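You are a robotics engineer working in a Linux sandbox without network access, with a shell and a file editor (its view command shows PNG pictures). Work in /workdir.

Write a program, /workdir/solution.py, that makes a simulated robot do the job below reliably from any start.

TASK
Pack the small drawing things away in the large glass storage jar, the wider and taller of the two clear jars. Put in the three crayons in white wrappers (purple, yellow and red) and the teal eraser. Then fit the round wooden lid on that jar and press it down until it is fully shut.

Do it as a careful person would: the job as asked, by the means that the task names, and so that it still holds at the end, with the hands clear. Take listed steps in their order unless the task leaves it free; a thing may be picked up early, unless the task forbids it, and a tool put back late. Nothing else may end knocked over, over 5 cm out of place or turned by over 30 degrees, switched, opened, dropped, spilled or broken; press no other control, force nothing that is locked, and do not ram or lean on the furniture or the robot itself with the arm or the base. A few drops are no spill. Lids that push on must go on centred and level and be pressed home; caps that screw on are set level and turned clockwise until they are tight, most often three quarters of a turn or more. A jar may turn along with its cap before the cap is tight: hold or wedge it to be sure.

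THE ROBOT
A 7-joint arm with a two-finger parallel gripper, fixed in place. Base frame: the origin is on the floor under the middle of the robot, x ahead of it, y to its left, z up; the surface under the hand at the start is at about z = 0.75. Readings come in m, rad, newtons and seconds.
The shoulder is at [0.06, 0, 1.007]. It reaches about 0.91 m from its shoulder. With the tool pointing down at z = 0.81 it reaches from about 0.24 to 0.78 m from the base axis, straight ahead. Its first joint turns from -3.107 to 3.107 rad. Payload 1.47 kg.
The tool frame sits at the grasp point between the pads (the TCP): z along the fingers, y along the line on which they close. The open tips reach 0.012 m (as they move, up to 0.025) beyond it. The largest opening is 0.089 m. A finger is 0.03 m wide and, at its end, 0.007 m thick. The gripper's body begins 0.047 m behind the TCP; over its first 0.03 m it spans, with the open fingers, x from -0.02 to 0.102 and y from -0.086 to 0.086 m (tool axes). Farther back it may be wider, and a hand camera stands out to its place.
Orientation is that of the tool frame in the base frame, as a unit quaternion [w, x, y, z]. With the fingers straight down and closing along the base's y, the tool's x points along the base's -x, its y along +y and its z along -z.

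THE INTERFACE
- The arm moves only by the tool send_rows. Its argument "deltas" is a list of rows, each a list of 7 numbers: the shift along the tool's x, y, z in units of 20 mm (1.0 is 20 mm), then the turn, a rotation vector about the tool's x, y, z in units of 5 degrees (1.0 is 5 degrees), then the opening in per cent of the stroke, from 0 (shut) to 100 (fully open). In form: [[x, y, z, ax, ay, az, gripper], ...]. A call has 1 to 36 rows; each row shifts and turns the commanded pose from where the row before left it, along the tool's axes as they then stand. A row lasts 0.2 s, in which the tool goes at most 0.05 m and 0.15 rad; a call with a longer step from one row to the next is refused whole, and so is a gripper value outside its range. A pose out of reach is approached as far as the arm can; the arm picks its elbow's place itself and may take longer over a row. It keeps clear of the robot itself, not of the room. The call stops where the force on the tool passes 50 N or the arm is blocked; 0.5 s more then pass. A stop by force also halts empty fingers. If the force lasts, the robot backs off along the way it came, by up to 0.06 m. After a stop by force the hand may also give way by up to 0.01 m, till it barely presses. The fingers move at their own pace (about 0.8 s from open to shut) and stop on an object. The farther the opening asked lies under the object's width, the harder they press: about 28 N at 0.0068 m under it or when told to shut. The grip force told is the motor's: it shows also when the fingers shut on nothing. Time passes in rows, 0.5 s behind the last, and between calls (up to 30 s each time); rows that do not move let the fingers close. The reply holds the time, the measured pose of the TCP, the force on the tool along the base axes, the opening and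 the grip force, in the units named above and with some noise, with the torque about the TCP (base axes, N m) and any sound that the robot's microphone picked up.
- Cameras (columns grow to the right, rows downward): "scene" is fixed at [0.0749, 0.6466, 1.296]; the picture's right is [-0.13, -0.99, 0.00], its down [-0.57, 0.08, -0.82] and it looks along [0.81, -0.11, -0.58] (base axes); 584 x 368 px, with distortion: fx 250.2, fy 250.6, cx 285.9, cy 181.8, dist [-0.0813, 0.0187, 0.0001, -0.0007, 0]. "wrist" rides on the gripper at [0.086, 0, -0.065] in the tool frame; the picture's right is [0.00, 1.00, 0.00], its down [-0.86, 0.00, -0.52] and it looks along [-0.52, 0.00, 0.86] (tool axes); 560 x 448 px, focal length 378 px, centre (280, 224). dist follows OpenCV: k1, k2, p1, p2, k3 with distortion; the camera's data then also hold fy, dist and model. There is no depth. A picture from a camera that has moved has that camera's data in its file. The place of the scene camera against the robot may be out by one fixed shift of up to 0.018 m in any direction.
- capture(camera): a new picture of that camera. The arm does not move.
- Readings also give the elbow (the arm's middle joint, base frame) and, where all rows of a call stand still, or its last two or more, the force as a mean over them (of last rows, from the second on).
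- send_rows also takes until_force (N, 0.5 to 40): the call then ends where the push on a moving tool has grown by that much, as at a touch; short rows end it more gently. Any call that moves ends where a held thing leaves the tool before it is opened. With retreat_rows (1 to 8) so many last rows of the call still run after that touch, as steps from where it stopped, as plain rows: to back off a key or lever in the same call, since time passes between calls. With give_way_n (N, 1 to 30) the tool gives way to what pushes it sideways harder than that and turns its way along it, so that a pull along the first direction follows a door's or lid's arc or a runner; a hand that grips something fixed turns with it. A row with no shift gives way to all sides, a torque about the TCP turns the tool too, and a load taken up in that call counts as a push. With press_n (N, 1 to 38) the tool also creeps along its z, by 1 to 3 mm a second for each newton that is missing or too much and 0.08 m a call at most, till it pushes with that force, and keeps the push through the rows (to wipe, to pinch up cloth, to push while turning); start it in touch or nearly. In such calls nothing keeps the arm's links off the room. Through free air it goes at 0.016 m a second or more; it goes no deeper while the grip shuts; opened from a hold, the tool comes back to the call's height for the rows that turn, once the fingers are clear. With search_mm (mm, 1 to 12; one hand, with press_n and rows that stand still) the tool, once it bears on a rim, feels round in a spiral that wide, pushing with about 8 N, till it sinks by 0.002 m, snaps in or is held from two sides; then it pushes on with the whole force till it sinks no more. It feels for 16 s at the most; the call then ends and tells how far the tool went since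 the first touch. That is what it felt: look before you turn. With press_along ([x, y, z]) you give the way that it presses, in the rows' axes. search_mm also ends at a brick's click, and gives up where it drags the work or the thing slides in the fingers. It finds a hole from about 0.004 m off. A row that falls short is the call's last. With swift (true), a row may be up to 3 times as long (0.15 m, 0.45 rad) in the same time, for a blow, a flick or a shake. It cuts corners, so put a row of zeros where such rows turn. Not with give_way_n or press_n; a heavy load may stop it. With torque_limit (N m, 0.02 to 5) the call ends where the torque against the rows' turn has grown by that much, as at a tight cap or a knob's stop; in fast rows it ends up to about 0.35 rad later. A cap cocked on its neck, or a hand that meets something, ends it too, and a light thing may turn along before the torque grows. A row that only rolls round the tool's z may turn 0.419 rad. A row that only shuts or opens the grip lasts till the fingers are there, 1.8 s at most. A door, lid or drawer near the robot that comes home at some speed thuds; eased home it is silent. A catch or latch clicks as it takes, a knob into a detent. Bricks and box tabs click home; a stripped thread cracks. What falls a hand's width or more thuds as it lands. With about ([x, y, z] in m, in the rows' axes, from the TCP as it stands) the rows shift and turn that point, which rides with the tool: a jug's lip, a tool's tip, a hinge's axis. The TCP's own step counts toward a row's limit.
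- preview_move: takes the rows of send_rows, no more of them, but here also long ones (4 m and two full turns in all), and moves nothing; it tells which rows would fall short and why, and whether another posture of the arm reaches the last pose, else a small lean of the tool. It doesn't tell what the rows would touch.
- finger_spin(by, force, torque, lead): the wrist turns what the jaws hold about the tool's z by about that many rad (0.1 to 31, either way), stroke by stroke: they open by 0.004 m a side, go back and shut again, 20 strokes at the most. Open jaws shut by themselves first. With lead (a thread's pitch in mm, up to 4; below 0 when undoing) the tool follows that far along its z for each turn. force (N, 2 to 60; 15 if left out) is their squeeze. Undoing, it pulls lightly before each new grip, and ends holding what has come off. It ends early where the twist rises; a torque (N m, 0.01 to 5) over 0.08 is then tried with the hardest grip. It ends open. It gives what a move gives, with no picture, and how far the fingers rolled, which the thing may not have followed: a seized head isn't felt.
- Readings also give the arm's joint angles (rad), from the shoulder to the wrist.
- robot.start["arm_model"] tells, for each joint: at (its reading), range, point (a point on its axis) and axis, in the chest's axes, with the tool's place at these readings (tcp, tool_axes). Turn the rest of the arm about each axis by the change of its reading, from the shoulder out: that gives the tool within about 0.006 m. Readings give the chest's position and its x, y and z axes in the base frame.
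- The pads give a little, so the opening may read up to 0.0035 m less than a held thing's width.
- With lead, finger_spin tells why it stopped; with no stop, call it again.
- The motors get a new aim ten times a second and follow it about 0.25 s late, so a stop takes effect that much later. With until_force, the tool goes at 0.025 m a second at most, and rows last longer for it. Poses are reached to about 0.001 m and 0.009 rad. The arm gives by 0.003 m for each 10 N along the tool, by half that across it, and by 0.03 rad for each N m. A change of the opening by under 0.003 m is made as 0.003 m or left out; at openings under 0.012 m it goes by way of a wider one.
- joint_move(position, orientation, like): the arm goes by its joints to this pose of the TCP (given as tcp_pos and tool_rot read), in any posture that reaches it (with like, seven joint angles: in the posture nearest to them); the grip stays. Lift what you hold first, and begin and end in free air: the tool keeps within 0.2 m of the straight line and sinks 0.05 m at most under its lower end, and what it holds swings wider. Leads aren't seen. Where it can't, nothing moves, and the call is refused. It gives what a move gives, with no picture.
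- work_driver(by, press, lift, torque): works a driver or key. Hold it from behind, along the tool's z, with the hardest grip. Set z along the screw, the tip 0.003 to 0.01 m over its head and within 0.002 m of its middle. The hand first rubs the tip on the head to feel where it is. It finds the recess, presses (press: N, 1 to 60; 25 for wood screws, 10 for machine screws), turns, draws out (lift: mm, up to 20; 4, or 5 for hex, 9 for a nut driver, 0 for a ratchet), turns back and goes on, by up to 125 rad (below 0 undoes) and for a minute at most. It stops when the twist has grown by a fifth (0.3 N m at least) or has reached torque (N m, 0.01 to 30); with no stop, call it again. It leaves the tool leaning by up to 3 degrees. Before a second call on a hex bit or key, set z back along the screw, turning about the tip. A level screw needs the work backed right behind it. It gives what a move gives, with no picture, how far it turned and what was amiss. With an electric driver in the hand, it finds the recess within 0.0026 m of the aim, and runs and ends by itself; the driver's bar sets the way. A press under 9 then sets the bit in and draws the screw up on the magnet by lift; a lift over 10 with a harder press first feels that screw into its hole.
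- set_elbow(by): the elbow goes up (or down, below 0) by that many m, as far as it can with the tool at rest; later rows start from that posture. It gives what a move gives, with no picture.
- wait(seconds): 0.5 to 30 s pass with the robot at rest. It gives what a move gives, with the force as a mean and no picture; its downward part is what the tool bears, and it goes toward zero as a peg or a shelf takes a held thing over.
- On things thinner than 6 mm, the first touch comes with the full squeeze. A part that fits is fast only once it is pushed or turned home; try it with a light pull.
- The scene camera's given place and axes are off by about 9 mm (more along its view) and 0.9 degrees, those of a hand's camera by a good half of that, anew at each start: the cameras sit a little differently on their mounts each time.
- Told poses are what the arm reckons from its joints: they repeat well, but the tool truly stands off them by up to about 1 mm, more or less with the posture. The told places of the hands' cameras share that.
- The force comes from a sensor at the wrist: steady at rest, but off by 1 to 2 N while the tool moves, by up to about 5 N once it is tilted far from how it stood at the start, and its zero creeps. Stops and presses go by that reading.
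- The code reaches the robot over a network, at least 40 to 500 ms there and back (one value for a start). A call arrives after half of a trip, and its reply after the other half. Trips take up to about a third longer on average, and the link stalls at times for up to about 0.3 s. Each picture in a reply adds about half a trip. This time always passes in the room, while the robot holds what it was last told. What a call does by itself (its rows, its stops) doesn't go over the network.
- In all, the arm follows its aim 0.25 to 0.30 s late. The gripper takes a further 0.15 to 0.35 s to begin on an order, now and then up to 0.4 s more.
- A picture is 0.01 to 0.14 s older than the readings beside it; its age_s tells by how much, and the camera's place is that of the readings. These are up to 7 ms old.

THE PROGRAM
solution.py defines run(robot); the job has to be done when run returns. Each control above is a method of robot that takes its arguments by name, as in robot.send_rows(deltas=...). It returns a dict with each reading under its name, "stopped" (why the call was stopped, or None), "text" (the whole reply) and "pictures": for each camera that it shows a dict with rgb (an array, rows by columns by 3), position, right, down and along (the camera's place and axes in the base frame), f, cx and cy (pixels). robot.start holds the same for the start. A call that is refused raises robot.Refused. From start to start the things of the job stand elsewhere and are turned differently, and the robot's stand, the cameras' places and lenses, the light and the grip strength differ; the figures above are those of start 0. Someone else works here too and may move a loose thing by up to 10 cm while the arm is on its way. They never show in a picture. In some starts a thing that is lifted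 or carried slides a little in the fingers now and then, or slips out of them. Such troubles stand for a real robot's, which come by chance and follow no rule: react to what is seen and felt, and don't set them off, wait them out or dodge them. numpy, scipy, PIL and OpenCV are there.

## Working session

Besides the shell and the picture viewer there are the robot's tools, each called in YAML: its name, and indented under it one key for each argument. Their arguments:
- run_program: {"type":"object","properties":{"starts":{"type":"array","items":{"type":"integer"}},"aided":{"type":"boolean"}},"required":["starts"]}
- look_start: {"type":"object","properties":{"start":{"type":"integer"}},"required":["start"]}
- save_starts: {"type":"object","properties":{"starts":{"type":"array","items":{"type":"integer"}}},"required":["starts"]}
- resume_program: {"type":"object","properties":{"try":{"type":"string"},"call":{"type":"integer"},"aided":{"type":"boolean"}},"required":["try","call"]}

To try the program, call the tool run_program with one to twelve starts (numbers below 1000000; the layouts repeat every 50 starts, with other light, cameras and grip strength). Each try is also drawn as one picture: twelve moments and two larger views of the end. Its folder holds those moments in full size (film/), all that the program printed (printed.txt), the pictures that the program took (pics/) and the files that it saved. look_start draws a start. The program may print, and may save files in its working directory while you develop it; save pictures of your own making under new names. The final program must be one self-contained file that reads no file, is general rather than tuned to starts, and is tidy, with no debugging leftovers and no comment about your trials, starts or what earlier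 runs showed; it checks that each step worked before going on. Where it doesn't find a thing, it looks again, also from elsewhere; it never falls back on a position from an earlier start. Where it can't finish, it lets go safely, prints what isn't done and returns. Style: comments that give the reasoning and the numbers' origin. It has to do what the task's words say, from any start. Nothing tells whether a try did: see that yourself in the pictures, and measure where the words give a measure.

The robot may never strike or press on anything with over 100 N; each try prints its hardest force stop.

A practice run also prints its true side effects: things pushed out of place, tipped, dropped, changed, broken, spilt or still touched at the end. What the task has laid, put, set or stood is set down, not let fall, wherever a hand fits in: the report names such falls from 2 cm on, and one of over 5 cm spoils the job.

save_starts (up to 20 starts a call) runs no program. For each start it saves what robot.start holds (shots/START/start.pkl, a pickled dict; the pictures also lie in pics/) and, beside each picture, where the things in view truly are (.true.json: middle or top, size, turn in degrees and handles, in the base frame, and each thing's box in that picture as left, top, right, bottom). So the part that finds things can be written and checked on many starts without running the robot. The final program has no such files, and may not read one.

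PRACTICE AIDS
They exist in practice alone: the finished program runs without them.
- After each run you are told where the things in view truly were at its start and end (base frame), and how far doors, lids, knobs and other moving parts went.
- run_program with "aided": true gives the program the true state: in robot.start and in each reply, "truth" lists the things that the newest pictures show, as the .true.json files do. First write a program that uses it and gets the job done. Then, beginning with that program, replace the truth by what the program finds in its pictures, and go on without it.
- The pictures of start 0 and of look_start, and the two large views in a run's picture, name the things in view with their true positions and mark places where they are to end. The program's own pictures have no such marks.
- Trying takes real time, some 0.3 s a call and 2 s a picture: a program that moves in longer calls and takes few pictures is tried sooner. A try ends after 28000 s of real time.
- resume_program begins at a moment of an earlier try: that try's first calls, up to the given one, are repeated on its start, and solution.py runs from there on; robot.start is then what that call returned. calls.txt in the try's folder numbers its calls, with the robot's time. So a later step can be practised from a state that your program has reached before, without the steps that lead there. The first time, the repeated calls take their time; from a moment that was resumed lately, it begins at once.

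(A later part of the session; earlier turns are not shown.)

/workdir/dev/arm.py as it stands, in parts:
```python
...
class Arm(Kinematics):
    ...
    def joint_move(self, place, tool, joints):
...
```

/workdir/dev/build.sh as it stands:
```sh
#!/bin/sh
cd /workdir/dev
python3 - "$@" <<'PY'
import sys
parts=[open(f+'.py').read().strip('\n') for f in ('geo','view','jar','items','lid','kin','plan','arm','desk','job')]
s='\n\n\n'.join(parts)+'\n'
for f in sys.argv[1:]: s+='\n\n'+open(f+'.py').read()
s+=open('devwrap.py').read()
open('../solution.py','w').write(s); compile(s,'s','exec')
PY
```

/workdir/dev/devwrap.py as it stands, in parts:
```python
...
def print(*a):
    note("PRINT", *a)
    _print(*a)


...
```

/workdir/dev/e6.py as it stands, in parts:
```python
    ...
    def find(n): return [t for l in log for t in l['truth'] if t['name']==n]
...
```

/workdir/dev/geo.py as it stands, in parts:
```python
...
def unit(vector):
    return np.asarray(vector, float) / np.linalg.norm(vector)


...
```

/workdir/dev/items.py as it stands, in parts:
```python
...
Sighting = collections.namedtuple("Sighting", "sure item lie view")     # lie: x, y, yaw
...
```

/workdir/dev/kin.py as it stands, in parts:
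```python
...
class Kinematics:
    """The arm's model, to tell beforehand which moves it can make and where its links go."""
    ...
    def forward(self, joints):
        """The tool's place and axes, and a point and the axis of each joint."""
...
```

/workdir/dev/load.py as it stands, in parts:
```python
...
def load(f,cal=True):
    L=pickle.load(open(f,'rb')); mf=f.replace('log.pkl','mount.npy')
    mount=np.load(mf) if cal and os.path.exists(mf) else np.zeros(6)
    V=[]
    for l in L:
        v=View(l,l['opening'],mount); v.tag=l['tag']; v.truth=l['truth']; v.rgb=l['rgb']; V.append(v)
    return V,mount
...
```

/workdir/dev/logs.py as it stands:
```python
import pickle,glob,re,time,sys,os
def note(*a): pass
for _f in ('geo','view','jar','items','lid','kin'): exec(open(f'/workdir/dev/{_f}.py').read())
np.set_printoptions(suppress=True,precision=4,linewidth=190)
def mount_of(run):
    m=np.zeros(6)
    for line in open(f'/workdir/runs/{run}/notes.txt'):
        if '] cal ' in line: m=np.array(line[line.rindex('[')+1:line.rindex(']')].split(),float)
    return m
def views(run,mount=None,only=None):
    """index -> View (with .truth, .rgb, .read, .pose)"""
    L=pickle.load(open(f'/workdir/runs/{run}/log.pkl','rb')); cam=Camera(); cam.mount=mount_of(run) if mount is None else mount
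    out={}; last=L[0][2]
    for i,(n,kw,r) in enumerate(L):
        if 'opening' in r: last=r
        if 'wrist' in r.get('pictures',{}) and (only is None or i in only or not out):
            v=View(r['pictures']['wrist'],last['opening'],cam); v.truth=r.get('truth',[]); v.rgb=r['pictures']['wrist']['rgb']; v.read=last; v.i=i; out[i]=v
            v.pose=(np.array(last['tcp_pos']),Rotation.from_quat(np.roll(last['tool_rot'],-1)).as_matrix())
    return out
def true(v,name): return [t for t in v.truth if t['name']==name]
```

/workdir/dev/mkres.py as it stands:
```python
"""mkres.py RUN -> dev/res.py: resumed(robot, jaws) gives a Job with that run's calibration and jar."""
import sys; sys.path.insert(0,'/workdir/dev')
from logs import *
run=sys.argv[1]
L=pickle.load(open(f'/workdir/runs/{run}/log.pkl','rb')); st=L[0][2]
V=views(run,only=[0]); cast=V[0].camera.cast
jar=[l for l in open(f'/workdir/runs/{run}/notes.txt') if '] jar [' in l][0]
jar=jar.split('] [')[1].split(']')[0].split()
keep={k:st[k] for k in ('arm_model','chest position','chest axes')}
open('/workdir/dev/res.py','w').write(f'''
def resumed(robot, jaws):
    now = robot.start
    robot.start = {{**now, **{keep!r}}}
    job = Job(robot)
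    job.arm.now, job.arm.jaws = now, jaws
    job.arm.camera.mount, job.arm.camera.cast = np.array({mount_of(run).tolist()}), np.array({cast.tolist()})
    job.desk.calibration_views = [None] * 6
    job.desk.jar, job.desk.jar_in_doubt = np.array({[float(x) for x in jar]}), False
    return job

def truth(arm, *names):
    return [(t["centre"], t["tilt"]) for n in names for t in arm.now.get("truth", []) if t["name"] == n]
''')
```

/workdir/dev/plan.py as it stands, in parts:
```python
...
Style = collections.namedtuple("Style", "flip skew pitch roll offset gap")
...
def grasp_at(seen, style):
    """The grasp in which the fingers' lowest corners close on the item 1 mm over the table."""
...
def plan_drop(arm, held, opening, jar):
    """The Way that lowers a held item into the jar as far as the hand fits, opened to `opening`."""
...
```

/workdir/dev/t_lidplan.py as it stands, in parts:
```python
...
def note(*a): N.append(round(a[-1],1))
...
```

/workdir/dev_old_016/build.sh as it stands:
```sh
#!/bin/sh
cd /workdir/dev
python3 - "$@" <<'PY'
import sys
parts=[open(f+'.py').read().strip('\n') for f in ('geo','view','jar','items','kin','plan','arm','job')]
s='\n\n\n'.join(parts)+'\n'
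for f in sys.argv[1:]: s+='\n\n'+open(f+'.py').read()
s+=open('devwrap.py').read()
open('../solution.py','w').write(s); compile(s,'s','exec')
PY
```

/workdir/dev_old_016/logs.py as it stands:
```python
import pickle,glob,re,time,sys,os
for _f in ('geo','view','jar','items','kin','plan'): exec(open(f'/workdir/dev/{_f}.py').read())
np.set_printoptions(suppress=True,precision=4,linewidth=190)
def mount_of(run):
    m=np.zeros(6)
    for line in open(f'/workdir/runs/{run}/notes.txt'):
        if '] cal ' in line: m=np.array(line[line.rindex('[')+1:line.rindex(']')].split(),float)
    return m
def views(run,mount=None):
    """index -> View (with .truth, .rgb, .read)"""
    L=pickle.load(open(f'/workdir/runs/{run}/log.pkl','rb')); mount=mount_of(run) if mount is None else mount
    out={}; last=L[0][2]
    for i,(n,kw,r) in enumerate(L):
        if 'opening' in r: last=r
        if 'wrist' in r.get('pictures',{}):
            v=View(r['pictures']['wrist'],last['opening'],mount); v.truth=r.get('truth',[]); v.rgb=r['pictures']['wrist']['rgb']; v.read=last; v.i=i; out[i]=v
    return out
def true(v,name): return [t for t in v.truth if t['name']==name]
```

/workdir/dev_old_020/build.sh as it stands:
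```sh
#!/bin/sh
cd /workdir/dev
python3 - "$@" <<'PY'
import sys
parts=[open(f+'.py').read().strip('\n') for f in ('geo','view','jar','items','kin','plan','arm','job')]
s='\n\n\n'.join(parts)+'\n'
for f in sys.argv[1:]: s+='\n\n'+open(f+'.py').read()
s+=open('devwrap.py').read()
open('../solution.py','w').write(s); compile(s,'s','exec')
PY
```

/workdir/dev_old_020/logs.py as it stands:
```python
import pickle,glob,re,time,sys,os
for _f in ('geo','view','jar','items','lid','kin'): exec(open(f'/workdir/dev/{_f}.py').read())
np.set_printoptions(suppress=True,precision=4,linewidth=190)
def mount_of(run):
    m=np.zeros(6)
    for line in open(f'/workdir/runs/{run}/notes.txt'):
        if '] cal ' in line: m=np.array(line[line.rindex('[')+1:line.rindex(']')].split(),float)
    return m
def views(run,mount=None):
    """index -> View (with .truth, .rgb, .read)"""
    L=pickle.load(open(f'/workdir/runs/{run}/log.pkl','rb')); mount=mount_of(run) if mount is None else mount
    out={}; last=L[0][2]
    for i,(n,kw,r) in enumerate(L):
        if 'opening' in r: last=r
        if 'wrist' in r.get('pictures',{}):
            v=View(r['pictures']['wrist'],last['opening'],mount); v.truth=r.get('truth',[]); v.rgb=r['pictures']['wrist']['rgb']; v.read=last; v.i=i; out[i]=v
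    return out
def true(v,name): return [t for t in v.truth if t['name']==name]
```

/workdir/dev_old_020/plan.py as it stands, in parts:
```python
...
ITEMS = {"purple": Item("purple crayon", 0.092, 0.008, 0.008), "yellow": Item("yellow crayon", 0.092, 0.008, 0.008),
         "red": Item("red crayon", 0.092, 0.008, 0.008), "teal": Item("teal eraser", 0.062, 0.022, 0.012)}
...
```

```bash
cd /workdir; python3 - <<'EOF'
import pickle,numpy as np,glob
np.set_printoptions(suppress=True,precision=4,linewidth=190)
L=pickle.load(open('/workdir/runs/026_start39/log.pkl','rb'))
for i in range(220,len(L)):
    n,kw,r=L[i]
    T={t['name']:t for t in r.get('truth',[])}
    l,j=T.get('lid'),T.get('glass storage jar')
    print(i,n,len(kw.get('deltas',[])),r.get('tcp_pos'),r.get('wrist_force'),l and (l['centre'],l['tilt']),j and j['centre'],r['text'][r['text'].find('heard'):][:12] if 'heard' in r['text'] else '')
print(L[239][2]['text'])
print(l)
EOF
grep -h -E "\] (press|feel|lid on jar)" runs/02[356]_start{1,2,3,5,17,19,20,22,23,31,32,65}/notes.txt 2>/dev/null | grep -v "0.80\|0.79\|0.81" | cut -c1-110 | head -90
```

```text
220 capture 0 None None ([0.593, 0.292, 0.971], 18) [0.593, 0.282, 0.832] 
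221 send_rows 3 [0.5913, 0.2287, 0.9663] [-0.5, -0.3, 0.1] ([0.592, 0.286, 0.947], 18) [0.593, 0.282, 0.832] 
222 send_rows 11 [0.5916, 0.2287, 0.9501] [-0.4, -0.1, 1.0] ([0.593, 0.286, 0.931], 18) [0.593, 0.282, 0.832] 
223 send_rows 1 [0.5916, 0.2295, 0.9524] [-0.2, -0.4, 0.3] ([0.592, 0.286, 0.931], 17) [0.593, 0.282, 0.832] 
224 send_rows 3 [0.5916, 0.2295, 0.9523] [-0.2, -0.5, 0.4] ([0.592, 0.286, 0.931], 17) [0.593, 0.282, 0.832] 
225 send_rows 19 [0.5905, 0.1934, 0.952] [-0.3, -0.1, 0.8] ([0.593, 0.285, 0.917], 0) [0.593, 0.282, 0.832] 
226 send_rows 5 [0.5895, 0.153, 0.9517] [-0.6, -0.2, 0.5] ([0.593, 0.285, 0.917], 0) [0.593, 0.282, 0.832] 
227 send_rows 7 [0.5887, 0.1528, 1.1162] [-0.4, -0.4, 0.5] ([0.593, 0.285, 0.917], 0) [0.593, 0.282, 0.832] 
228 send_rows 3 [0.5888, 0.1533, 1.1161] [-0.4, -0.4, 0.6] ([0.593, 0.285, 0.917], 0) [0.593, 0.282, 0.832] 
229 joint_move 0 [0.5587, 0.1985, 1.0841] [-0.1, -0.2, 0.5] ([0.593, 0.285, 0.917], 0) [0.593, 0.282, 0.832] 
230 joint_move 0 [0.556, 0.2643, 1.0841] [0.3, 0.2, 0.2] ([0.593, 0.285, 0.917], 0) [0.593, 0.282, 0.832] 
231 send_rows 1 [0.556, 0.2641, 1.084] [0.3, 0.1, 0.3] ([0.593, 0.285, 0.917], 0) [0.593, 0.282, 0.832] 
232 capture 0 None None ([0.593, 0.285, 0.917], 0) [0.593, 0.282, 0.832] 
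233 joint_move 0 [0.5922, 0.2868, 1.0701] [0.1, -0.3, 0.4] ([0.593, 0.285, 0.917], 0) [0.593, 0.282, 0.832] 
234 send_rows 3 [0.5918, 0.2865, 1.0698] [0.1, -0.3, 0.2] ([0.593, 0.285, 0.917], 0) [0.593, 0.282, 0.832] 
235 send_rows 3 [0.5922, 0.2869, 0.9998] [-0.1, -0.1, 0.7] ([0.593, 0.285, 0.917], 0) [0.593, 0.282, 0.832] 
236 send_rows 1 [0.5921, 0.2868, 0.9993] [0.1, -0.3, 0.3] ([0.593, 0.285, 0.917], 0) [0.593, 0.282, 0.832] 
237 capture 0 None None ([0.593, 0.285, 0.917], 0) [0.593, 0.282, 0.832] 
238 send_rows 3 [0.5914, 0.2867, 0.972] [0.1, -0.2, 0.4] ([0.593, 0.285, 0.917], 0) [0.593, 0.282, 0.832] 
239 send_rows 24 [0.5914, 0.2873, 0.9536] [0.0, -0.1, 0.7] ([0.593, 0.285, 0.917], 0) [0.593, 0.282, 0.832] heard: snap

240 send_rows 8 [0.5916, 0.2868, 0.9537] [-2.2, 2.7, 11.3] ([0.593, 0.285, 0.917], 0) [0.593, 0.282, 0.832] 
241 send_rows 2 [0.591, 0.2829, 0.956] [-0.1, -0.1, 0.1] ([0.593, 0.285, 0.917], 0) [0.593, 0.282, 0.832] 
242 send_rows 2 [0.5922, 0.2871, 0.9666] [0.0, -0.2, 0.3] ([0.593, 0.285, 0.917], 0) [0.593, 0.282, 0.832] 
243 send_rows 18 [0.5922, 0.2869, 0.9537] [-0.2, -0.3, 0.9] ([0.593, 0.285, 0.917], 0) [0.593, 0.282, 0.832] 
244 send_rows 5 [0.5921, 0.2867, 1.0569] [-0.1, -0.2, 0.3] ([0.593, 0.285, 0.917], 0) [0.593, 0.282, 0.832] 
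clock: 459.3
tcp_pos: [0.5914, 0.2873, 0.9536]
tool_rot: [0.0, 0.97, 0.244, -0.001]
wrist_force: [0.0, -0.1, 0.7]
ft_torque: [-0.01, 0.0, 0.01]
opening: 0.0
grasp_force: 21.3
joint angles: [0.478, 0.473, 0.021, 1.445, -0.01, 1.225, 0.007]
elbow: [0.2189, 0.0839, 1.244]
joints allow a turn about the tool's z of: [3.316, -3.316]
chest position: [0.0, 0.0002, 1.0068]
chest axes: [[1.0, 0.0, 0.0], [0.0, 1.0, 0.0], [0.0, 0.0, 1.0]]
heard: snap
stopped in row 21: the force on the tool changed by as much as was asked; the commanded pose now lies on the row's line, as far along as the tool got
{'name': 'lid', 'centre': [0.593, 0.285, 0.917], 'size': [0.1, 0.1, 0.025], 'yaw': 168.0, 'tilt': 0, 'foot_top_z': [0.904, 0.929]}
[346] lid on jar [-0.0001  0.001   0.181 ] 1.000
[353] feel [-0.      0.0001  0.002 ] [-0.1, 0.0, 0.2]
[357] press 12 [ 0.0005 -0.0003  0.0016] [ 0.0004  0.0006 -0.0004] [-1.2, -0.9, 12.6] False
[358] press 20 [ 0.0004 -0.0004  0.0008] [ 0.0003  0.0005 -0.0012] [-3.3, -0.9, 21.0] True
[359] press 28 [ 0.0006 -0.0003  0.0008] [ 0.0005  0.0006 -0.0012] [-5.9, -3.2, 28.3] True
[362] feel [0.0005 0.0004 0.0008] [0.0, 0.4, 0.1]
[175] lid on jar [-0.0003  0.0013  0.181 ] 1.000
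[182] feel [0.0003 0.0001 0.0018] [0.2, -0.3, 0.2]
[186] press 12 [ 0.0011 -0.0007  0.0016] [ 0.0005  0.0005 -0.0002] [-1.0, 0.2, 11.6] False
[187] press 20 [ 0.0007 -0.001   0.0006] [ 0.0001  0.0002 -0.0012] [-3.3, -0.4, 20.2] True
[188] press 28 [ 0.001  -0.0009  0.0006] [ 0.0004  0.0003 -0.0012] [-5.6, -2.8, 28.2] True
[193] feel [0.0006 0.     0.0008] [-0.7, -0.2, 0.4]
[163] lid on jar [-0.0004  0.0021  0.181 ] 1.000
[170] feel [0.0002 0.0006 0.0021] [0.3, -0.2, 0.9]
[173] press 12 [ 0.0011 -0.0007  0.0018] [ 0.0005  0.0008 -0.0003] [-2.9, -0.1, 11.7] False
[174] press 20 [ 0.0004 -0.0007  0.0008] [-0.0002  0.0008 -0.0013] [-5.0, -0.7, 20.4] True
[175] press 28 [ 0.0007 -0.0004  0.0008] [ 0.0001  0.0011 -0.0013] [-7.2, -2.9, 27.8] True
[179] feel [0.0003 0.0005 0.0012] [-0.3, 0.0, 0.8]
[170] lid on jar [0.0008 0.0017 0.181 ] 0.986
[177] feel [ 0.0004 -0.0001  0.0018] [0.1, -0.1, 0.7]
[181] press 12 [-0.     -0.0009  0.0016] [ 0.0004  0.0009 -0.0002] [0.1, 0.1, 12.0] False
[182] press 20 [ 0.0003 -0.0007  0.0007] [ 0.0007  0.0011 -0.0011] [-1.7, 0.6, 20.2] True
[183] press 28 [ 0.0003 -0.0007  0.0006] [ 0.0007  0.0011 -0.0012] [-1.8, -0.8, 28.1] True
[187] feel [-0.0002  0.0001  0.0009] [-0.3, -0.4, 0.7]
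[149] lid on jar [0.0003 0.0009 0.181 ] 1.000
[156] feel [0.0008 0.0005 0.0014] [0.3, -0.2, 0.4]
[158] press 12 [0.0012 0.0001 0.0012] [ 0.0007  0.0005 -0.0002] [-1.4, -0.8, 12.9] False
[159] press 20 [ 0.0008 -0.0003  0.0001] [ 0.0003  0.0001 -0.0013] [-3.5, -1.1, 19.7] True
[160] press 28 [ 0.0011 -0.0001  0.0001] [ 0.0006  0.0003 -0.0013] [-6.8, -2.7, 28.3] True
[163] feel [0.0009 0.0002 0.0004] [0.1, -0.2, 0.7]
[173] lid on jar [-0.0003  0.0026  0.181 ] 1.000
[180] feel [-0.0003 -0.0001  0.0009] [0.1, -0.1, 0.9]
[184] press 12 [-0.0001 -0.0018 -0.0003] [-0.0001  0.0009 -0.0012] [-3.2, 1.7, 11.8] True
[185] press 20 [-0.0001 -0.0018 -0.0004] [-0.0001  0.0009 -0.0013] [-5.6, 1.2, 20.4] True
[189] feel [-0.0003  0.0004 -0.0004] [0.0, -0.1, 0.8]
[214] lid on jar [-0.0002 -0.0007  0.181 ] 0.986
[221] feel [0.0006 0.0005 0.0013] [0.1, -0.3, 0.2]
[224] press 12 [0.0012 0.0016 0.0004] [ 0.0004  0.0004 -0.0009] [-2.3, -3.8, 11.4] True
[225] press 20 [0.0011 0.0012 0.0002] [ 0.0003  0.     -0.0011] [-3.9, -5.1, 20.6] True
[229] feel [-0.0006 -0.0002  0.0001] [0.3, -0.1, -0.1]
[191] lid on jar [-0.0004  0.0013  0.181 ] 1.000
[198] feel [0.0005 0.0006 0.0014] [-0.1, -0.2, 0.0]
[202] press 12 [ 0.0006 -0.0001 -0.0001] [-0.0003  0.0006 -0.0015] [-2.5, 1.7, 10.7] True
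[203] press 20 [ 0.0011 -0.0001 -0.0001] [ 0.0002  0.0006 -0.0015] [-5.7, 0.3, 19.0] True
[206] feel [-0.0002  0.0002  0.0001] [-0.2, -0.4, 0.2]
[156] lid on jar [-0.0013  0.0026  0.181 ] 1.000
[163] feel [0.0002 0.0001 0.0014] [-0.2, -0.1, 0.6]
[167] press 12 [ 0.0009 -0.0015  0.0003] [-0.0006  0.001  -0.0011] [-4.7, -1.3, 12.4] True
[168] press 20 [ 0.0014 -0.0017  0.0002] [-0.0001  0.0008 -0.0012] [-6.5, -1.2, 19.8] True
[171] feel [-0.0006  0.0006  0.0003] [-0.1, 0.2, 0.4]
[183] lid on jar [0.0003 0.0028 0.181 ] 1.000
[190] feel [ 0.0009  0.0004 -0.0002] [-0.1, 0.4, 0.9]
[193] press 12 [ 0.0008 -0.0009 -0.0003] [ 0.0002  0.0015 -0.0001] [-0.1, 3.5, 11.2] False
[194] press 20 [ 0.0006 -0.0007 -0.0013] [ 0.      0.0017 -0.0011] [-1.9, 3.5, 18.7] True
[195] press 28 [ 0.0004 -0.0009 -0.0012] [-0.0002  0.0015 -0.001 ] [-2.2, 4.7, 28.1] True
[200] feel [ 0.0003  0.0009 -0.0011] [-0.4, 0.1, 1.0]
[169] lid on jar [0.0002 0.002  0.181 ] 0.958
[176] feel [-0.0001  0.0004  0.0015] [-1.1, -0.1, 0.9]
[180] press 12 [ 0.0001 -0.0007  0.0014] [ 0.0004  0.0009 -0.0001] [-3.1, 1.3, 11.8] False
[181] press 20 [-0.0003 -0.0008  0.0001] [-0.      0.0008 -0.0014] [-3.9, 2.0, 18.6] True
[182] press 28 [-0.0001 -0.0008  0.0002] [ 0.0002  0.0008 -0.0013] [-7.6, 0.3, 27.8] True
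[187] feel [0.0001 0.     0.0004] [-1.1, 0.1, 0.7]
[158] lid on jar [-0.0001  0.0027  0.181 ] 0.986
[165] feel [0.0005 0.0002 0.0015] [-0.2, -0.3, 0.4]
[169] press 12 [ 0.0003 -0.0015  0.0001] [-0.0003  0.001  -0.0014] [-3.2, 0.9, 11.4] True
[170] press 20 [ 0.0005 -0.0016  0.0001] [-0.0001  0.0009 -0.0014] [-5.3, 1.1, 20.1] True
[174] feel [ 0.     -0.0001  0.0003] [0.1, -0.2, 0.4]
[239] lid on jar [-0.0001  0.0022  0.181 ] 1.000
[246] feel [-0.0001  0.      0.0014] [-0.6, -0.3, 1.1]
[248] press 12 [ 0.0004 -0.0017  0.0001] [ 0.0004  0.0005 -0.0013] [-3.6, 0.6, 10.9] True
[249] press 20 [ 0.0005 -0.0017  0.0001] [ 0.0005  0.0005 -0.0013] [-6.2, 0.0, 21.0] True
[254] feel [ 0.     -0.0005  0.0003] [-0.6, -0.8, 0.6]
[157] lid on jar [-0.0002  0.002   0.181 ] 1.000
[164] feel [0.0001 0.0005 0.0011] [0.2, -0.2, 0.3]
[168] press 12 [-0.0001 -0.001  -0.    ] [-0.0004  0.0005 -0.0011] [-0.2, 0.9, 11.3] True
[169] press 20 [ 0.     -0.0009 -0.0001] [-0.0003  0.0006 -0.0012] [-3.4, -0.8, 20.3] True
[173] feel [-0.0004  0.0003  0.0001] [0.5, -0.1, 0.1]
```

```bash
cd /workdir; grep -v -E "jar watch|changed by as much" runs/026_start35/notes.txt | sed -n '/^\[7[0-9]\]/,/^\[19[0-9]\]/p' | cut -c1-150 | head -70; python3 - <<'EOF'
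import pickle,numpy as np,glob
np.set_printoptions(suppress=True,precision=4,linewidth=190)
L=pickle.load(open('/workdir/runs/026_start35/log.pkl','rb'))
for i in list(range(72,84))+list(range(103,110))+list(range(168,176)):
    n,kw,r=L[i]
    print(i,n,len(kw.get('deltas',[])),r.get('tcp_pos'),r.get('joint angles'))
EOF
```

```text
[70] enter teal [(0.95, array([0.3857, 0.6463, 4.959 ]))]
[70] sight red [0.2594 0.7004 1.1793] 0.880 0.0080
[70] plan plan_grasp 1.207
[70] grasp red [ 3.1416  0.     -0.72    0.      0.25    0.008 ] [ 1.345   0.2989 -0.0401  1.6798 -0.172   0.4536  0.2583]
[75] enter teal [(0.77, array([ 0.3836,  0.6632, -0.0104]))]
[75] sight red [0.2597 0.6998 1.1868] 0.890 0.0080
[77] down [-0.0001 -0.0003 -0.0005] [-0.3, -0.4, 0.9]
[78] grip 0.0080 28.100 [0.1, -0.5, 1.0]
[79] plan plan_drop 2.623
[79] PRINT red crayon: a swing was refused (it found no way there; nothing moved); trying again
[95] enter red [(0.93, array([0.26  , 0.7003, 1.2093])), (0.92, array([0.26  , 0.7009, 1.1943]))]
[95] enter lid [0.6077 0.226  0.775 ] 1.000
[95] plan plan_grasp 2.515
[98] enter teal [(0.96, array([0.3853, 0.6463, 4.944 ]))]
[98] sight red [0.2598 0.6998 1.2041] 0.864 0.0080
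[98] plan plan_grasp 2.517
[98] grasp red [ 3.1416  0.     -0.6     0.      0.25    0.008 ] [ 1.3225  0.3587 -0.0171  1.5252 -0.0861  0.6622  0.1559]
[103] enter teal [(0.65, array([0.3856, 0.6479, 5.004 ]))]
[103] sight red [0.2607 0.699  1.2116] 0.870 0.0080
[105] down [ 0.0008 -0.0001 -0.0001] [0.1, -0.4, 1.2]
[106] grip 0.0080 27.600 [0.2, -0.7, 1.3]
[107] plan plan_drop 3.006
[107] PRINT red crayon: a swing was refused (it found no way there; nothing moved); trying again
[123] enter red [(0.91, array([0.2614, 0.7002, 1.2243])), (0.94, array([0.2617, 0.7013, 1.2093]))]
[123] enter lid [0.6076 0.226  0.775 ] 1.000
[123] plan plan_grasp 3.668
[135] enter teal [(0.95, array([0.3861, 0.6459, 4.9821])), (0.93, array([0.386 , 0.6457, 4.9492])), (0.77, array([0.384 , 0.6457, 4.9065]))]
[135] enter lid [0.6071 0.2268 0.775 ] 1.000
[135] plan plan_grasp 0.200
[138] enter red [(0.97, array([0.261 , 0.7001, 1.2168]))]
[138] sight teal [0.386  0.646  4.9469] 0.820 0.0220
[138] plan plan_grasp 0.200
[138] grasp teal [ 0.     0.    -0.72   0.     0.25   0.008] [ 0.8765  0.459   0.1037  1.3709  0.6202  0.8967 -1.1393]
[143] enter red [(0.99, array([0.2608, 0.7004, 1.2093]))]
[143] sight teal [0.3865 0.6469 4.9717] 0.951 0.0220
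[146] down [ 0.0001 -0.0005  0.0005] [0.2, -0.5, 1.1]
[147] grip 0.0221 28.300 [0.1, -0.7, 1.4]
[148] plan plan_drop 3.307
[152] jar match over 0.942 3.200
[153] lower [ 0.0004 -0.0004 -0.001 ]
[155] jar match inside 0.838 3.019
[158] gained 484.0
[159] plan plan_grasp 3.677
[163] sight red [0.2615 0.6995 1.2243] 0.902 0.0080
[163] plan plan_grasp 3.683
[163] grasp red [ 3.1416  0.     -0.45    0.      0.25    0.008 ] [ 1.3056  0.4775 -0.006   1.2702 -0.0379  0.9455  0.0917]
[168] sight red [0.2624 0.6991 1.2266] 0.847 0.0080
[170] down [ 0.0005  0.0003 -0.0005] [0.4, -0.3, 0.8]
[171] grip 0.0080 27.800 [0.3, 0.0, 0.9]
[172] plan plan_drop 3.367
[172] PRINT red crayon: a swing was refused (it found no way there; nothing moved); trying again
[188] enter red [(0.92, array([0.2627, 0.6995, 1.2416])), (0.94, array([0.2622, 0.7   , 1.2243]))]
[188] enter lid [0.6074 0.226  0.775 ] 1.000
[188] plan plan_grasp 4.704
[191] sight red [0.2628 0.6993 1.2416] 0.868 0.0080
72 send_rows 8 [0.2485, 0.6748, 0.8494] [1.44, 0.635, -0.197, 1.861, -0.335, -0.07, 0.489]
73 send_rows 1 [0.2487, 0.6747, 0.8497] [1.44, 0.634, -0.197, 1.862, -0.335, -0.07, 0.489]
74 capture 0 None None
75 send_rows 1 [0.2487, 0.6734, 0.8496] [1.435, 0.63, -0.192, 1.866, -0.34, -0.065, 0.48]
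76 send_rows 14 [0.249, 0.6734, 0.7791] [1.485, 0.805, -0.257, 1.827, -0.305, -0.199, 0.506]
77 send_rows 3 [0.249, 0.6734, 0.7792] [1.485, 0.805, -0.257, 1.827, -0.305, -0.199, 0.504]
78 send_rows 12 [0.2495, 0.6743, 1.0702] [1.285, 0.3, 0.026, 1.676, -0.208, 0.463, 0.278]
79 joint_move 0 [0.2481, 0.6745, 1.0699] [1.29, 0.3, 0.024, 1.677, -0.211, 0.461, 0.284]
80 send_rows 12 [0.2503, 0.6742, 0.8497] [1.428, 0.632, -0.176, 1.866, -0.251, -0.07, 0.396]
81 send_rows 18 [0.249, 0.6738, 0.7803] [1.475, 0.799, -0.23, 1.831, -0.222, -0.192, 0.417]
82 send_rows 3 [0.2493, 0.6737, 0.7795] [1.473, 0.801, -0.23, 1.831, -0.222, -0.192, 0.417]
83 send_rows 8 [0.2493, 0.6732, 0.8496] [1.445, 0.63, -0.19, 1.873, -0.239, -0.068, 0.389]
103 send_rows 1 [0.2519, 0.6759, 0.8496] [1.319, 0.627, -0.038, 1.777, -0.19, 0.145, 0.269]
104 send_rows 14 [0.2528, 0.6758, 0.7799] [1.333, 0.778, -0.065, 1.754, -0.197, 0.014, 0.284]
105 send_rows 3 [0.2524, 0.6761, 0.7805] [1.342, 0.777, -0.073, 1.756, -0.201, 0.012, 0.284]
106 send_rows 12 [0.2515, 0.6764, 1.0688] [1.258, 0.36, 0.061, 1.525, -0.133, 0.667, 0.185]
107 joint_move 0 [0.2515, 0.6763, 1.0698] [1.257, 0.36, 0.061, 1.522, -0.133, 0.668, 0.185]
108 send_rows 11 [0.251, 0.6769, 0.8499] [1.323, 0.628, -0.04, 1.78, -0.185, 0.133, 0.262]
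109 send_rows 18 [0.2526, 0.6763, 0.7805] [1.333, 0.777, -0.063, 1.754, -0.187, 0.016, 0.281]
168 send_rows 1 [0.256, 0.6805, 0.8496] [1.314, 0.668, -0.023, 1.613, -0.045, 0.414, 0.112]
169 send_rows 14 [0.256, 0.6802, 0.7794] [1.312, 0.801, -0.024, 1.614, -0.054, 0.278, 0.124]
170 send_rows 3 [0.256, 0.68, 0.7794] [1.312, 0.801, -0.024, 1.614, -0.054, 0.278, 0.124]
171 send_rows 12 [0.2534, 0.6809, 1.0691] [1.286, 0.48, 0.024, 1.267, -0.056, 0.948, 0.103]
172 joint_move 0 [0.2545, 0.6801, 1.0705] [1.285, 0.476, 0.024, 1.269, -0.056, 0.948, 0.101]
173 send_rows 12 [0.2554, 0.6796, 0.8495] [1.3, 0.665, -0.007, 1.621, -0.065, 0.407, 0.124]
174 send_rows 18 [0.2554, 0.6803, 0.7792] [1.295, 0.801, -0.005, 1.614, -0.075, 0.278, 0.129]
175 send_rows 3 [0.255, 0.6805, 0.779] [1.297, 0.801, -0.005, 1.614, -0.075, 0.276, 0.129]
```

```bash
cd /workdir; cat > /tmp/t.py <<'EOF'
import sys; sys.path.insert(0,'/workdir/dev')
from logs import *
exec(open('/workdir/dev/plan.py').read())
run='026_start35'
L=pickle.load(open(f'/workdir/runs/{run}/log.pkl','rb')); K=Kinematics(L[0][2])
jar=np.array([0.6597,0.3748,0.75])
def path(q0,q1):
    P=np.array([K.forward(q0+(q1-q0)*t)[0] for t in np.linspace(0,1,21)]); d=unit(P[-1]-P[0]); dev=np.linalg.norm(np.cross(P-P[0],d),axis=1).max()
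    return 'sag %.3f dev %.3f'%(min(P[0,2],P[-1,2])-P[:,2].min(),dev)
for i,p in ((78,-0.72),(106,-0.6),(171,-0.45)):
    q0=np.array(L[i][2]['joint angles'])
    g=grasp_at(Sighting(1,ITEMS[2],np.array([0.26,0.7,1.2]),None),Style(np.pi,0,p,0,0.25,0.008))
    w=plan_drop(K,g.held,0.02,jar); print(q0,w.joints,w.poses[0][0],path(q0,w.joints))
for i,(n,kw,r) in enumerate(L):
    if n=='joint_move':
        q0=[np.array(x[2]['joint angles']) for x in L[:i] if 'joint angles' in x[2]][-1]; q1=np.array(r['joint angles'])
        s=path(q0,q1)
        if float(s.split()[1])>0.02 or float(s.split()[3])>0.12: print(i,s,q0,q1)
EOF
python3 /tmp/t.py; grep -n "refus\|Refus" runs/026_start35/calls.txt runs/026_start35/printed.txt | head
```

```text
[ 1.285  0.3    0.026  1.676 -0.208  0.463  0.278] [ 0.6205  0.5575 -0.0148  1.0406 -0.1347  1.3568 -2.0204] [0.6226 0.3551 1.07  ] sag 0.003 dev 0.060
[ 1.258  0.36   0.061  1.525 -0.133  0.667  0.185] [0.4399 0.6305 0.0293 0.922  0.2563 1.4655 1.9869] [0.6258 0.3488 1.07  ] sag 0.007 dev 0.058
[ 1.286  0.48   0.024  1.267 -0.056  0.948  0.103] [0.3843 0.5361 0.0396 1.1156 0.4072 1.3332 1.8867] [0.6259 0.3462 1.07  ] sag 0.008 dev 0.048
252 sag 0.030 dev 0.055 [-0.457 -0.075 -0.138  2.236  1.566  1.553  2.553] [ 0.485  0.483 -0.014  1.115 -0.072  1.429  2.019]
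276 sag 0.021 dev 0.023 [ 0.162 -0.077 -0.023  1.972 -0.007  0.883  0.009] [-0.173 -0.098 -0.01   2.03   0.787  1.25   1.347]
302 sag 0.029 dev 0.055 [-0.541 -0.073 -0.054  2.234  1.574  1.56   2.552] [ 0.475  0.49   0.005  1.105 -0.084  1.44   2.026]
347 sag 0.035 dev 0.052 [-0.223  0.307  0.363  1.67   1.265  1.18   2.84 ] [ 0.494  0.253  0.073  1.604 -0.028  0.742  0.016]
runs/026_start35/printed.txt:1:red crayon: a swing was refused (it found no way there; nothing moved); trying again
runs/026_start35/printed.txt:2:red crayon: a swing was refused (it found no way there; nothing moved); trying again
runs/026_start35/printed.txt:3:red crayon: a swing was refused (it found no way there; nothing moved); trying again<string>:53: RuntimeWarning: invalid value encountered in divide
```

```bash
cd /workdir; sed -n 77,83p runs/026_start35/calls.txt; python3 dev/mkres.py 026_start35; cat > dev/x7.py <<'EOF'
def run(robot):
    job = resumed(robot, 0); arm = job.arm
    note(arm.place, arm.joints, arm.opening)
    home, q0 = arm.pose, arm.joints
    g = grasp_at(Sighting(1, ITEMS[2], np.array([0.26, 0.7, 1.2]), None), Style(np.pi, 0, -0.72, 0, 0.25, 0.008))
    w = plan_drop(arm, g.held, 0.02, job.desk.jar)
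    def attempt(tag, pose, joints):
        try:
            arm.joint_move(*pose, joints); note(tag, "ok", arm.place, arm.joints); return True
        except Trouble as t:
            note(tag, t); return False
    for share in (1, 0.75, 0.5, 0.25, 0.1):
        q = q0 + share * (w.joints - q0)
        if attempt("share %.2f" % share, arm.forward(q)[:2], q):
            attempt("   on", w.poses[0], w.joints)
            attempt("   back", home, q0)
    for mask in ([1,0,0,0,0,0,0],[0,0,0,0,0,0,1],[1,1,1,1,1,1,0]):
        q = q0 + np.array(mask) * (w.joints - q0)
        if attempt("mask %s" % mask, arm.forward(q)[:2], q):
            attempt("   on", w.poses[0], w.joints)
            attempt("   back", home, q0)
EOF
dev/build.sh res x7
```

```text
77 145.7 s send_rows
78 148.9 s send_rows
79 151.0 s joint_move
80 154.2 s send_rows
81 158.6 s send_rows
82 160.5 s send_rows
83 163.0 s send_rows
```

View /workdir/runs/026_start35/film.png

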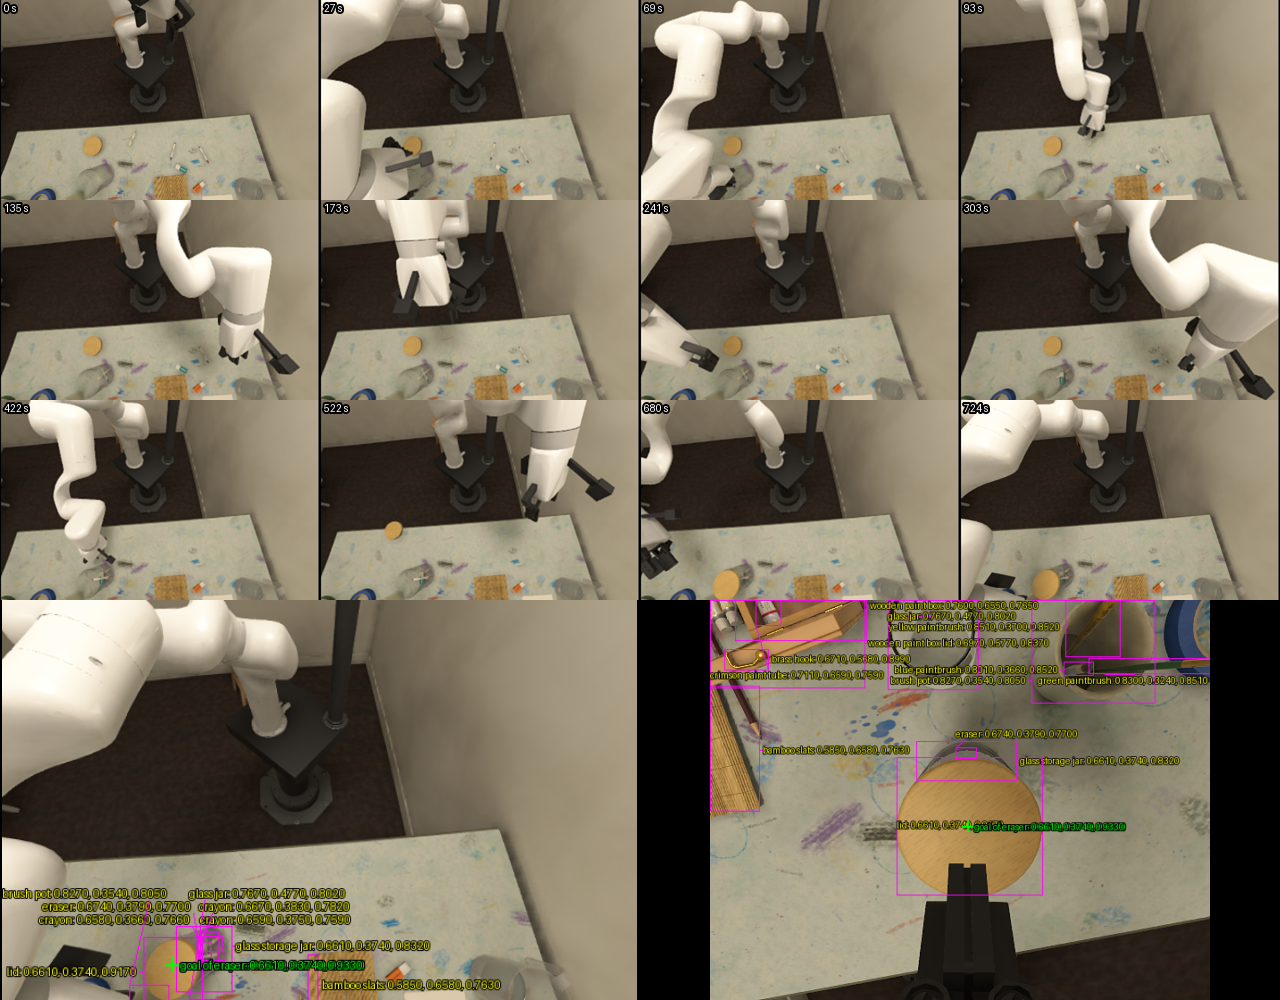

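resume_program:
  try: "026_start35"
  call: 78

```text
start 35: the program ran to its end; ended at 189 s after 20 calls; force stops 0; side effects: crayon is still touched; picture: runs/027_start35/film.png
truly, at the start (base frame, m): crayon middle [0.351, 0.564, 0.754], turned 24.0 degrees; glass storage jar middle [0.66, 0.375, 0.832], turned 49.0 degrees; crayon middle [0.439, 0.357, 0.754], turned -162.0 degrees; crayon middle [0.26, 0.701, 0.754], turned 67.0 degrees; eraser middle [0.387, 0.647, 0.756], turned -76.0 degrees
truly, at the end (base frame, m): crayon middle [0.658, 0.376, 0.759], turned 74.0 degrees; glass storage jar middle [0.66, 0.375, 0.832], turned 49.0 degrees; crayon middle [0.66, 0.372, 0.767], turned 172.0 degrees; crayon middle [0.628, 0.356, 1.032], turned 145.0 degrees; eraser middle [0.387, 0.647, 0.756], turned -76.0 degrees; blue paintbrush middle [0.801, 0.366, 0.852], turned -5.0 degrees; green paintbrush middle [0.83, 0.324, 0.851], turned -126.0 degrees; yellow paintbrush middle [0.851, 0.37, 0.852], turned 115.0 degrees; wooden paint box lid middle [0.697, 0.577, 0.837], turned to 112.0 degrees (shut 0.0, open 112.0); lid middle [0.608, 0.226, 0.763], turned 135.0 degrees; glass jar middle [0.767, 0.477, 0.802], turned 135.0 degrees; brush pot middle [0.827, 0.354, 0.805], turned 135.0 degrees; bamboo slats middle [0.585, 0.658, 0.763], turned to 100.2 degrees (shut 100.0, open 0.0); bamboo slats middle [0.576, 0.667, 0.762], turned to 47.8 degrees (shut 48.0, open 0.0); wooden paint box middle [0.76, 0.655, 0.765], turned 141.0 degrees
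truly, parts that move: wooden paint box lid turns from 0 (shut) to 112 (open) degrees: 112 at the start, 112 to 112 on the way, 112 at the end; bamboo slats turns from 100 (shut) to 0 (open) degrees: 100.2 at the start, 100.2 to 100.2 on the way, 100.2 at the end; bamboo slats turns from 48 (shut) to 0 (open) degrees: 47.8 at the start, 47.8 to 47.8 on the way, 47.8 at the end; bamboo slats turns from 30 (shut) to 0 (open) degrees: -0 at the start, -0 to -0 on the way, -0 at the end; bamboo slats turns from -9 (shut) to 0 (open) degrees: -8.8 at the start, -8.8 to -8.8 on the way, -8.8 at the end; bamboo slats turns from 30 (shut) to 0 (open) degrees: 2.3 at the start, 2.3 to 2.3 on the way, 2.3 at the end; bamboo slats turns from 62 (shut) to 0 (open) degrees: 62.3 at the start, 62.3 to 62.3 on the way, 62.3 at the end; bamboo slats turns from 34 (shut) to 0 (open) degrees: 33.7 at the start, 33.7 to 33.7 on the way, 33.7 at the end
```

```bash
cd /workdir; cut -c1-170 runs/027_start35/notes.txt; cat runs/027_start35/calls.txt | tail -22 | tr '\n' ';'
```

```text
[1] [0.2495 0.6742 1.0704] [ 1.285  0.3    0.026  1.676 -0.208  0.463  0.278] 0.0080
[1] plan plan_drop 2.623
[1] share 1.00 a swing was refused (it found no way there; nothing moved)
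[2] share 0.75 ok [0.5653 0.4609 1.0675] [ 0.738  0.492  0.065  1.201 -0.187  1.136 -1.429]
[3]    on ok [0.6227 0.355  1.0703] [ 0.585  0.564  0.042  1.028 -0.164  1.368 -2.005]
[3]    back a swing was refused (it found no way there; nothing moved)
[4] share 0.50 ok [0.4813 0.5547 1.0667] [ 0.941  0.424  0.021  1.365 -0.18   0.902 -0.866]
[5]    on ok [0.6222 0.3549 1.0702] [ 0.597  0.553  0.024  1.047 -0.161  1.354 -2.011]
[5]    back a swing was refused (it found no way there; nothing moved)
[6] share 0.25 ok [0.3738 0.6268 1.0665] [ 1.145  0.36  -0.017  1.525 -0.169  0.679 -0.309]
[7]    on ok [0.6226 0.3548 1.0704] [ 0.595  0.555  0.028  1.042 -0.162  1.358 -2.009]
[7]    back a swing was refused (it found no way there; nothing moved)
[8] share 0.10 ok [0.3013 0.6592 1.0684] [ 1.262  0.328 -0.028  1.606 -0.168  0.557  0.026]
[9]    on ok [0.6225 0.3548 1.0699] [ 0.602  0.552  0.016  1.051 -0.152  1.351 -2.012]
[9]    back a swing was refused (it found no way there; nothing moved)
[9] mask [1, 0, 0, 0, 0, 0, 0] a swing was refused (it found no way there; nothing moved)
[10] mask [0, 0, 0, 0, 0, 0, 1] ok [0.2505 0.674  1.0692] [ 1.309  0.302 -0.003  1.674 -0.195  0.464 -2.03 ]
[11]    on ok [0.6217 0.3568 1.0698] [ 0.611  0.56   0.003  1.037 -0.145  1.36  -2.018]
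[11]    back a swing was refused (it found no way there; nothing moved)
[12] mask [1, 1, 1, 1, 1, 1, 0] ok [0.6232 0.3549 1.0699] [ 0.627  0.562 -0.026  1.031 -0.126  1.361  0.271]
[13]    on ok [0.6227 0.3551 1.0704] [ 0.595  0.553  0.026  1.047 -0.157  1.353 -2.009]
[13]    back a swing was refused (it found no way there; nothing moved)
69 129.6 s capture;70 132.3 s joint_move;71 134.9 s send_rows;72 137.5 s send_rows;73 138.5 s send_rows;74 138.8 s capture;75 140.2 s send_rows;76 143.9 s send_rows;77 145.7 s send_rows;78 148.9 s send_rows;79 153.1 s joint_move;80 154.9 s joint_move;81 157.7 s joint_move;82 160.0 s joint_move;83 163.2 s joint_move;84 166.3 s joint_move;85 170.1 s joint_move;86 173.6 s joint_move;87 177.0 s joint_move;88 179.9 s joint_move;89 184.6 s joint_move;90 188.2 s joint_move;
```

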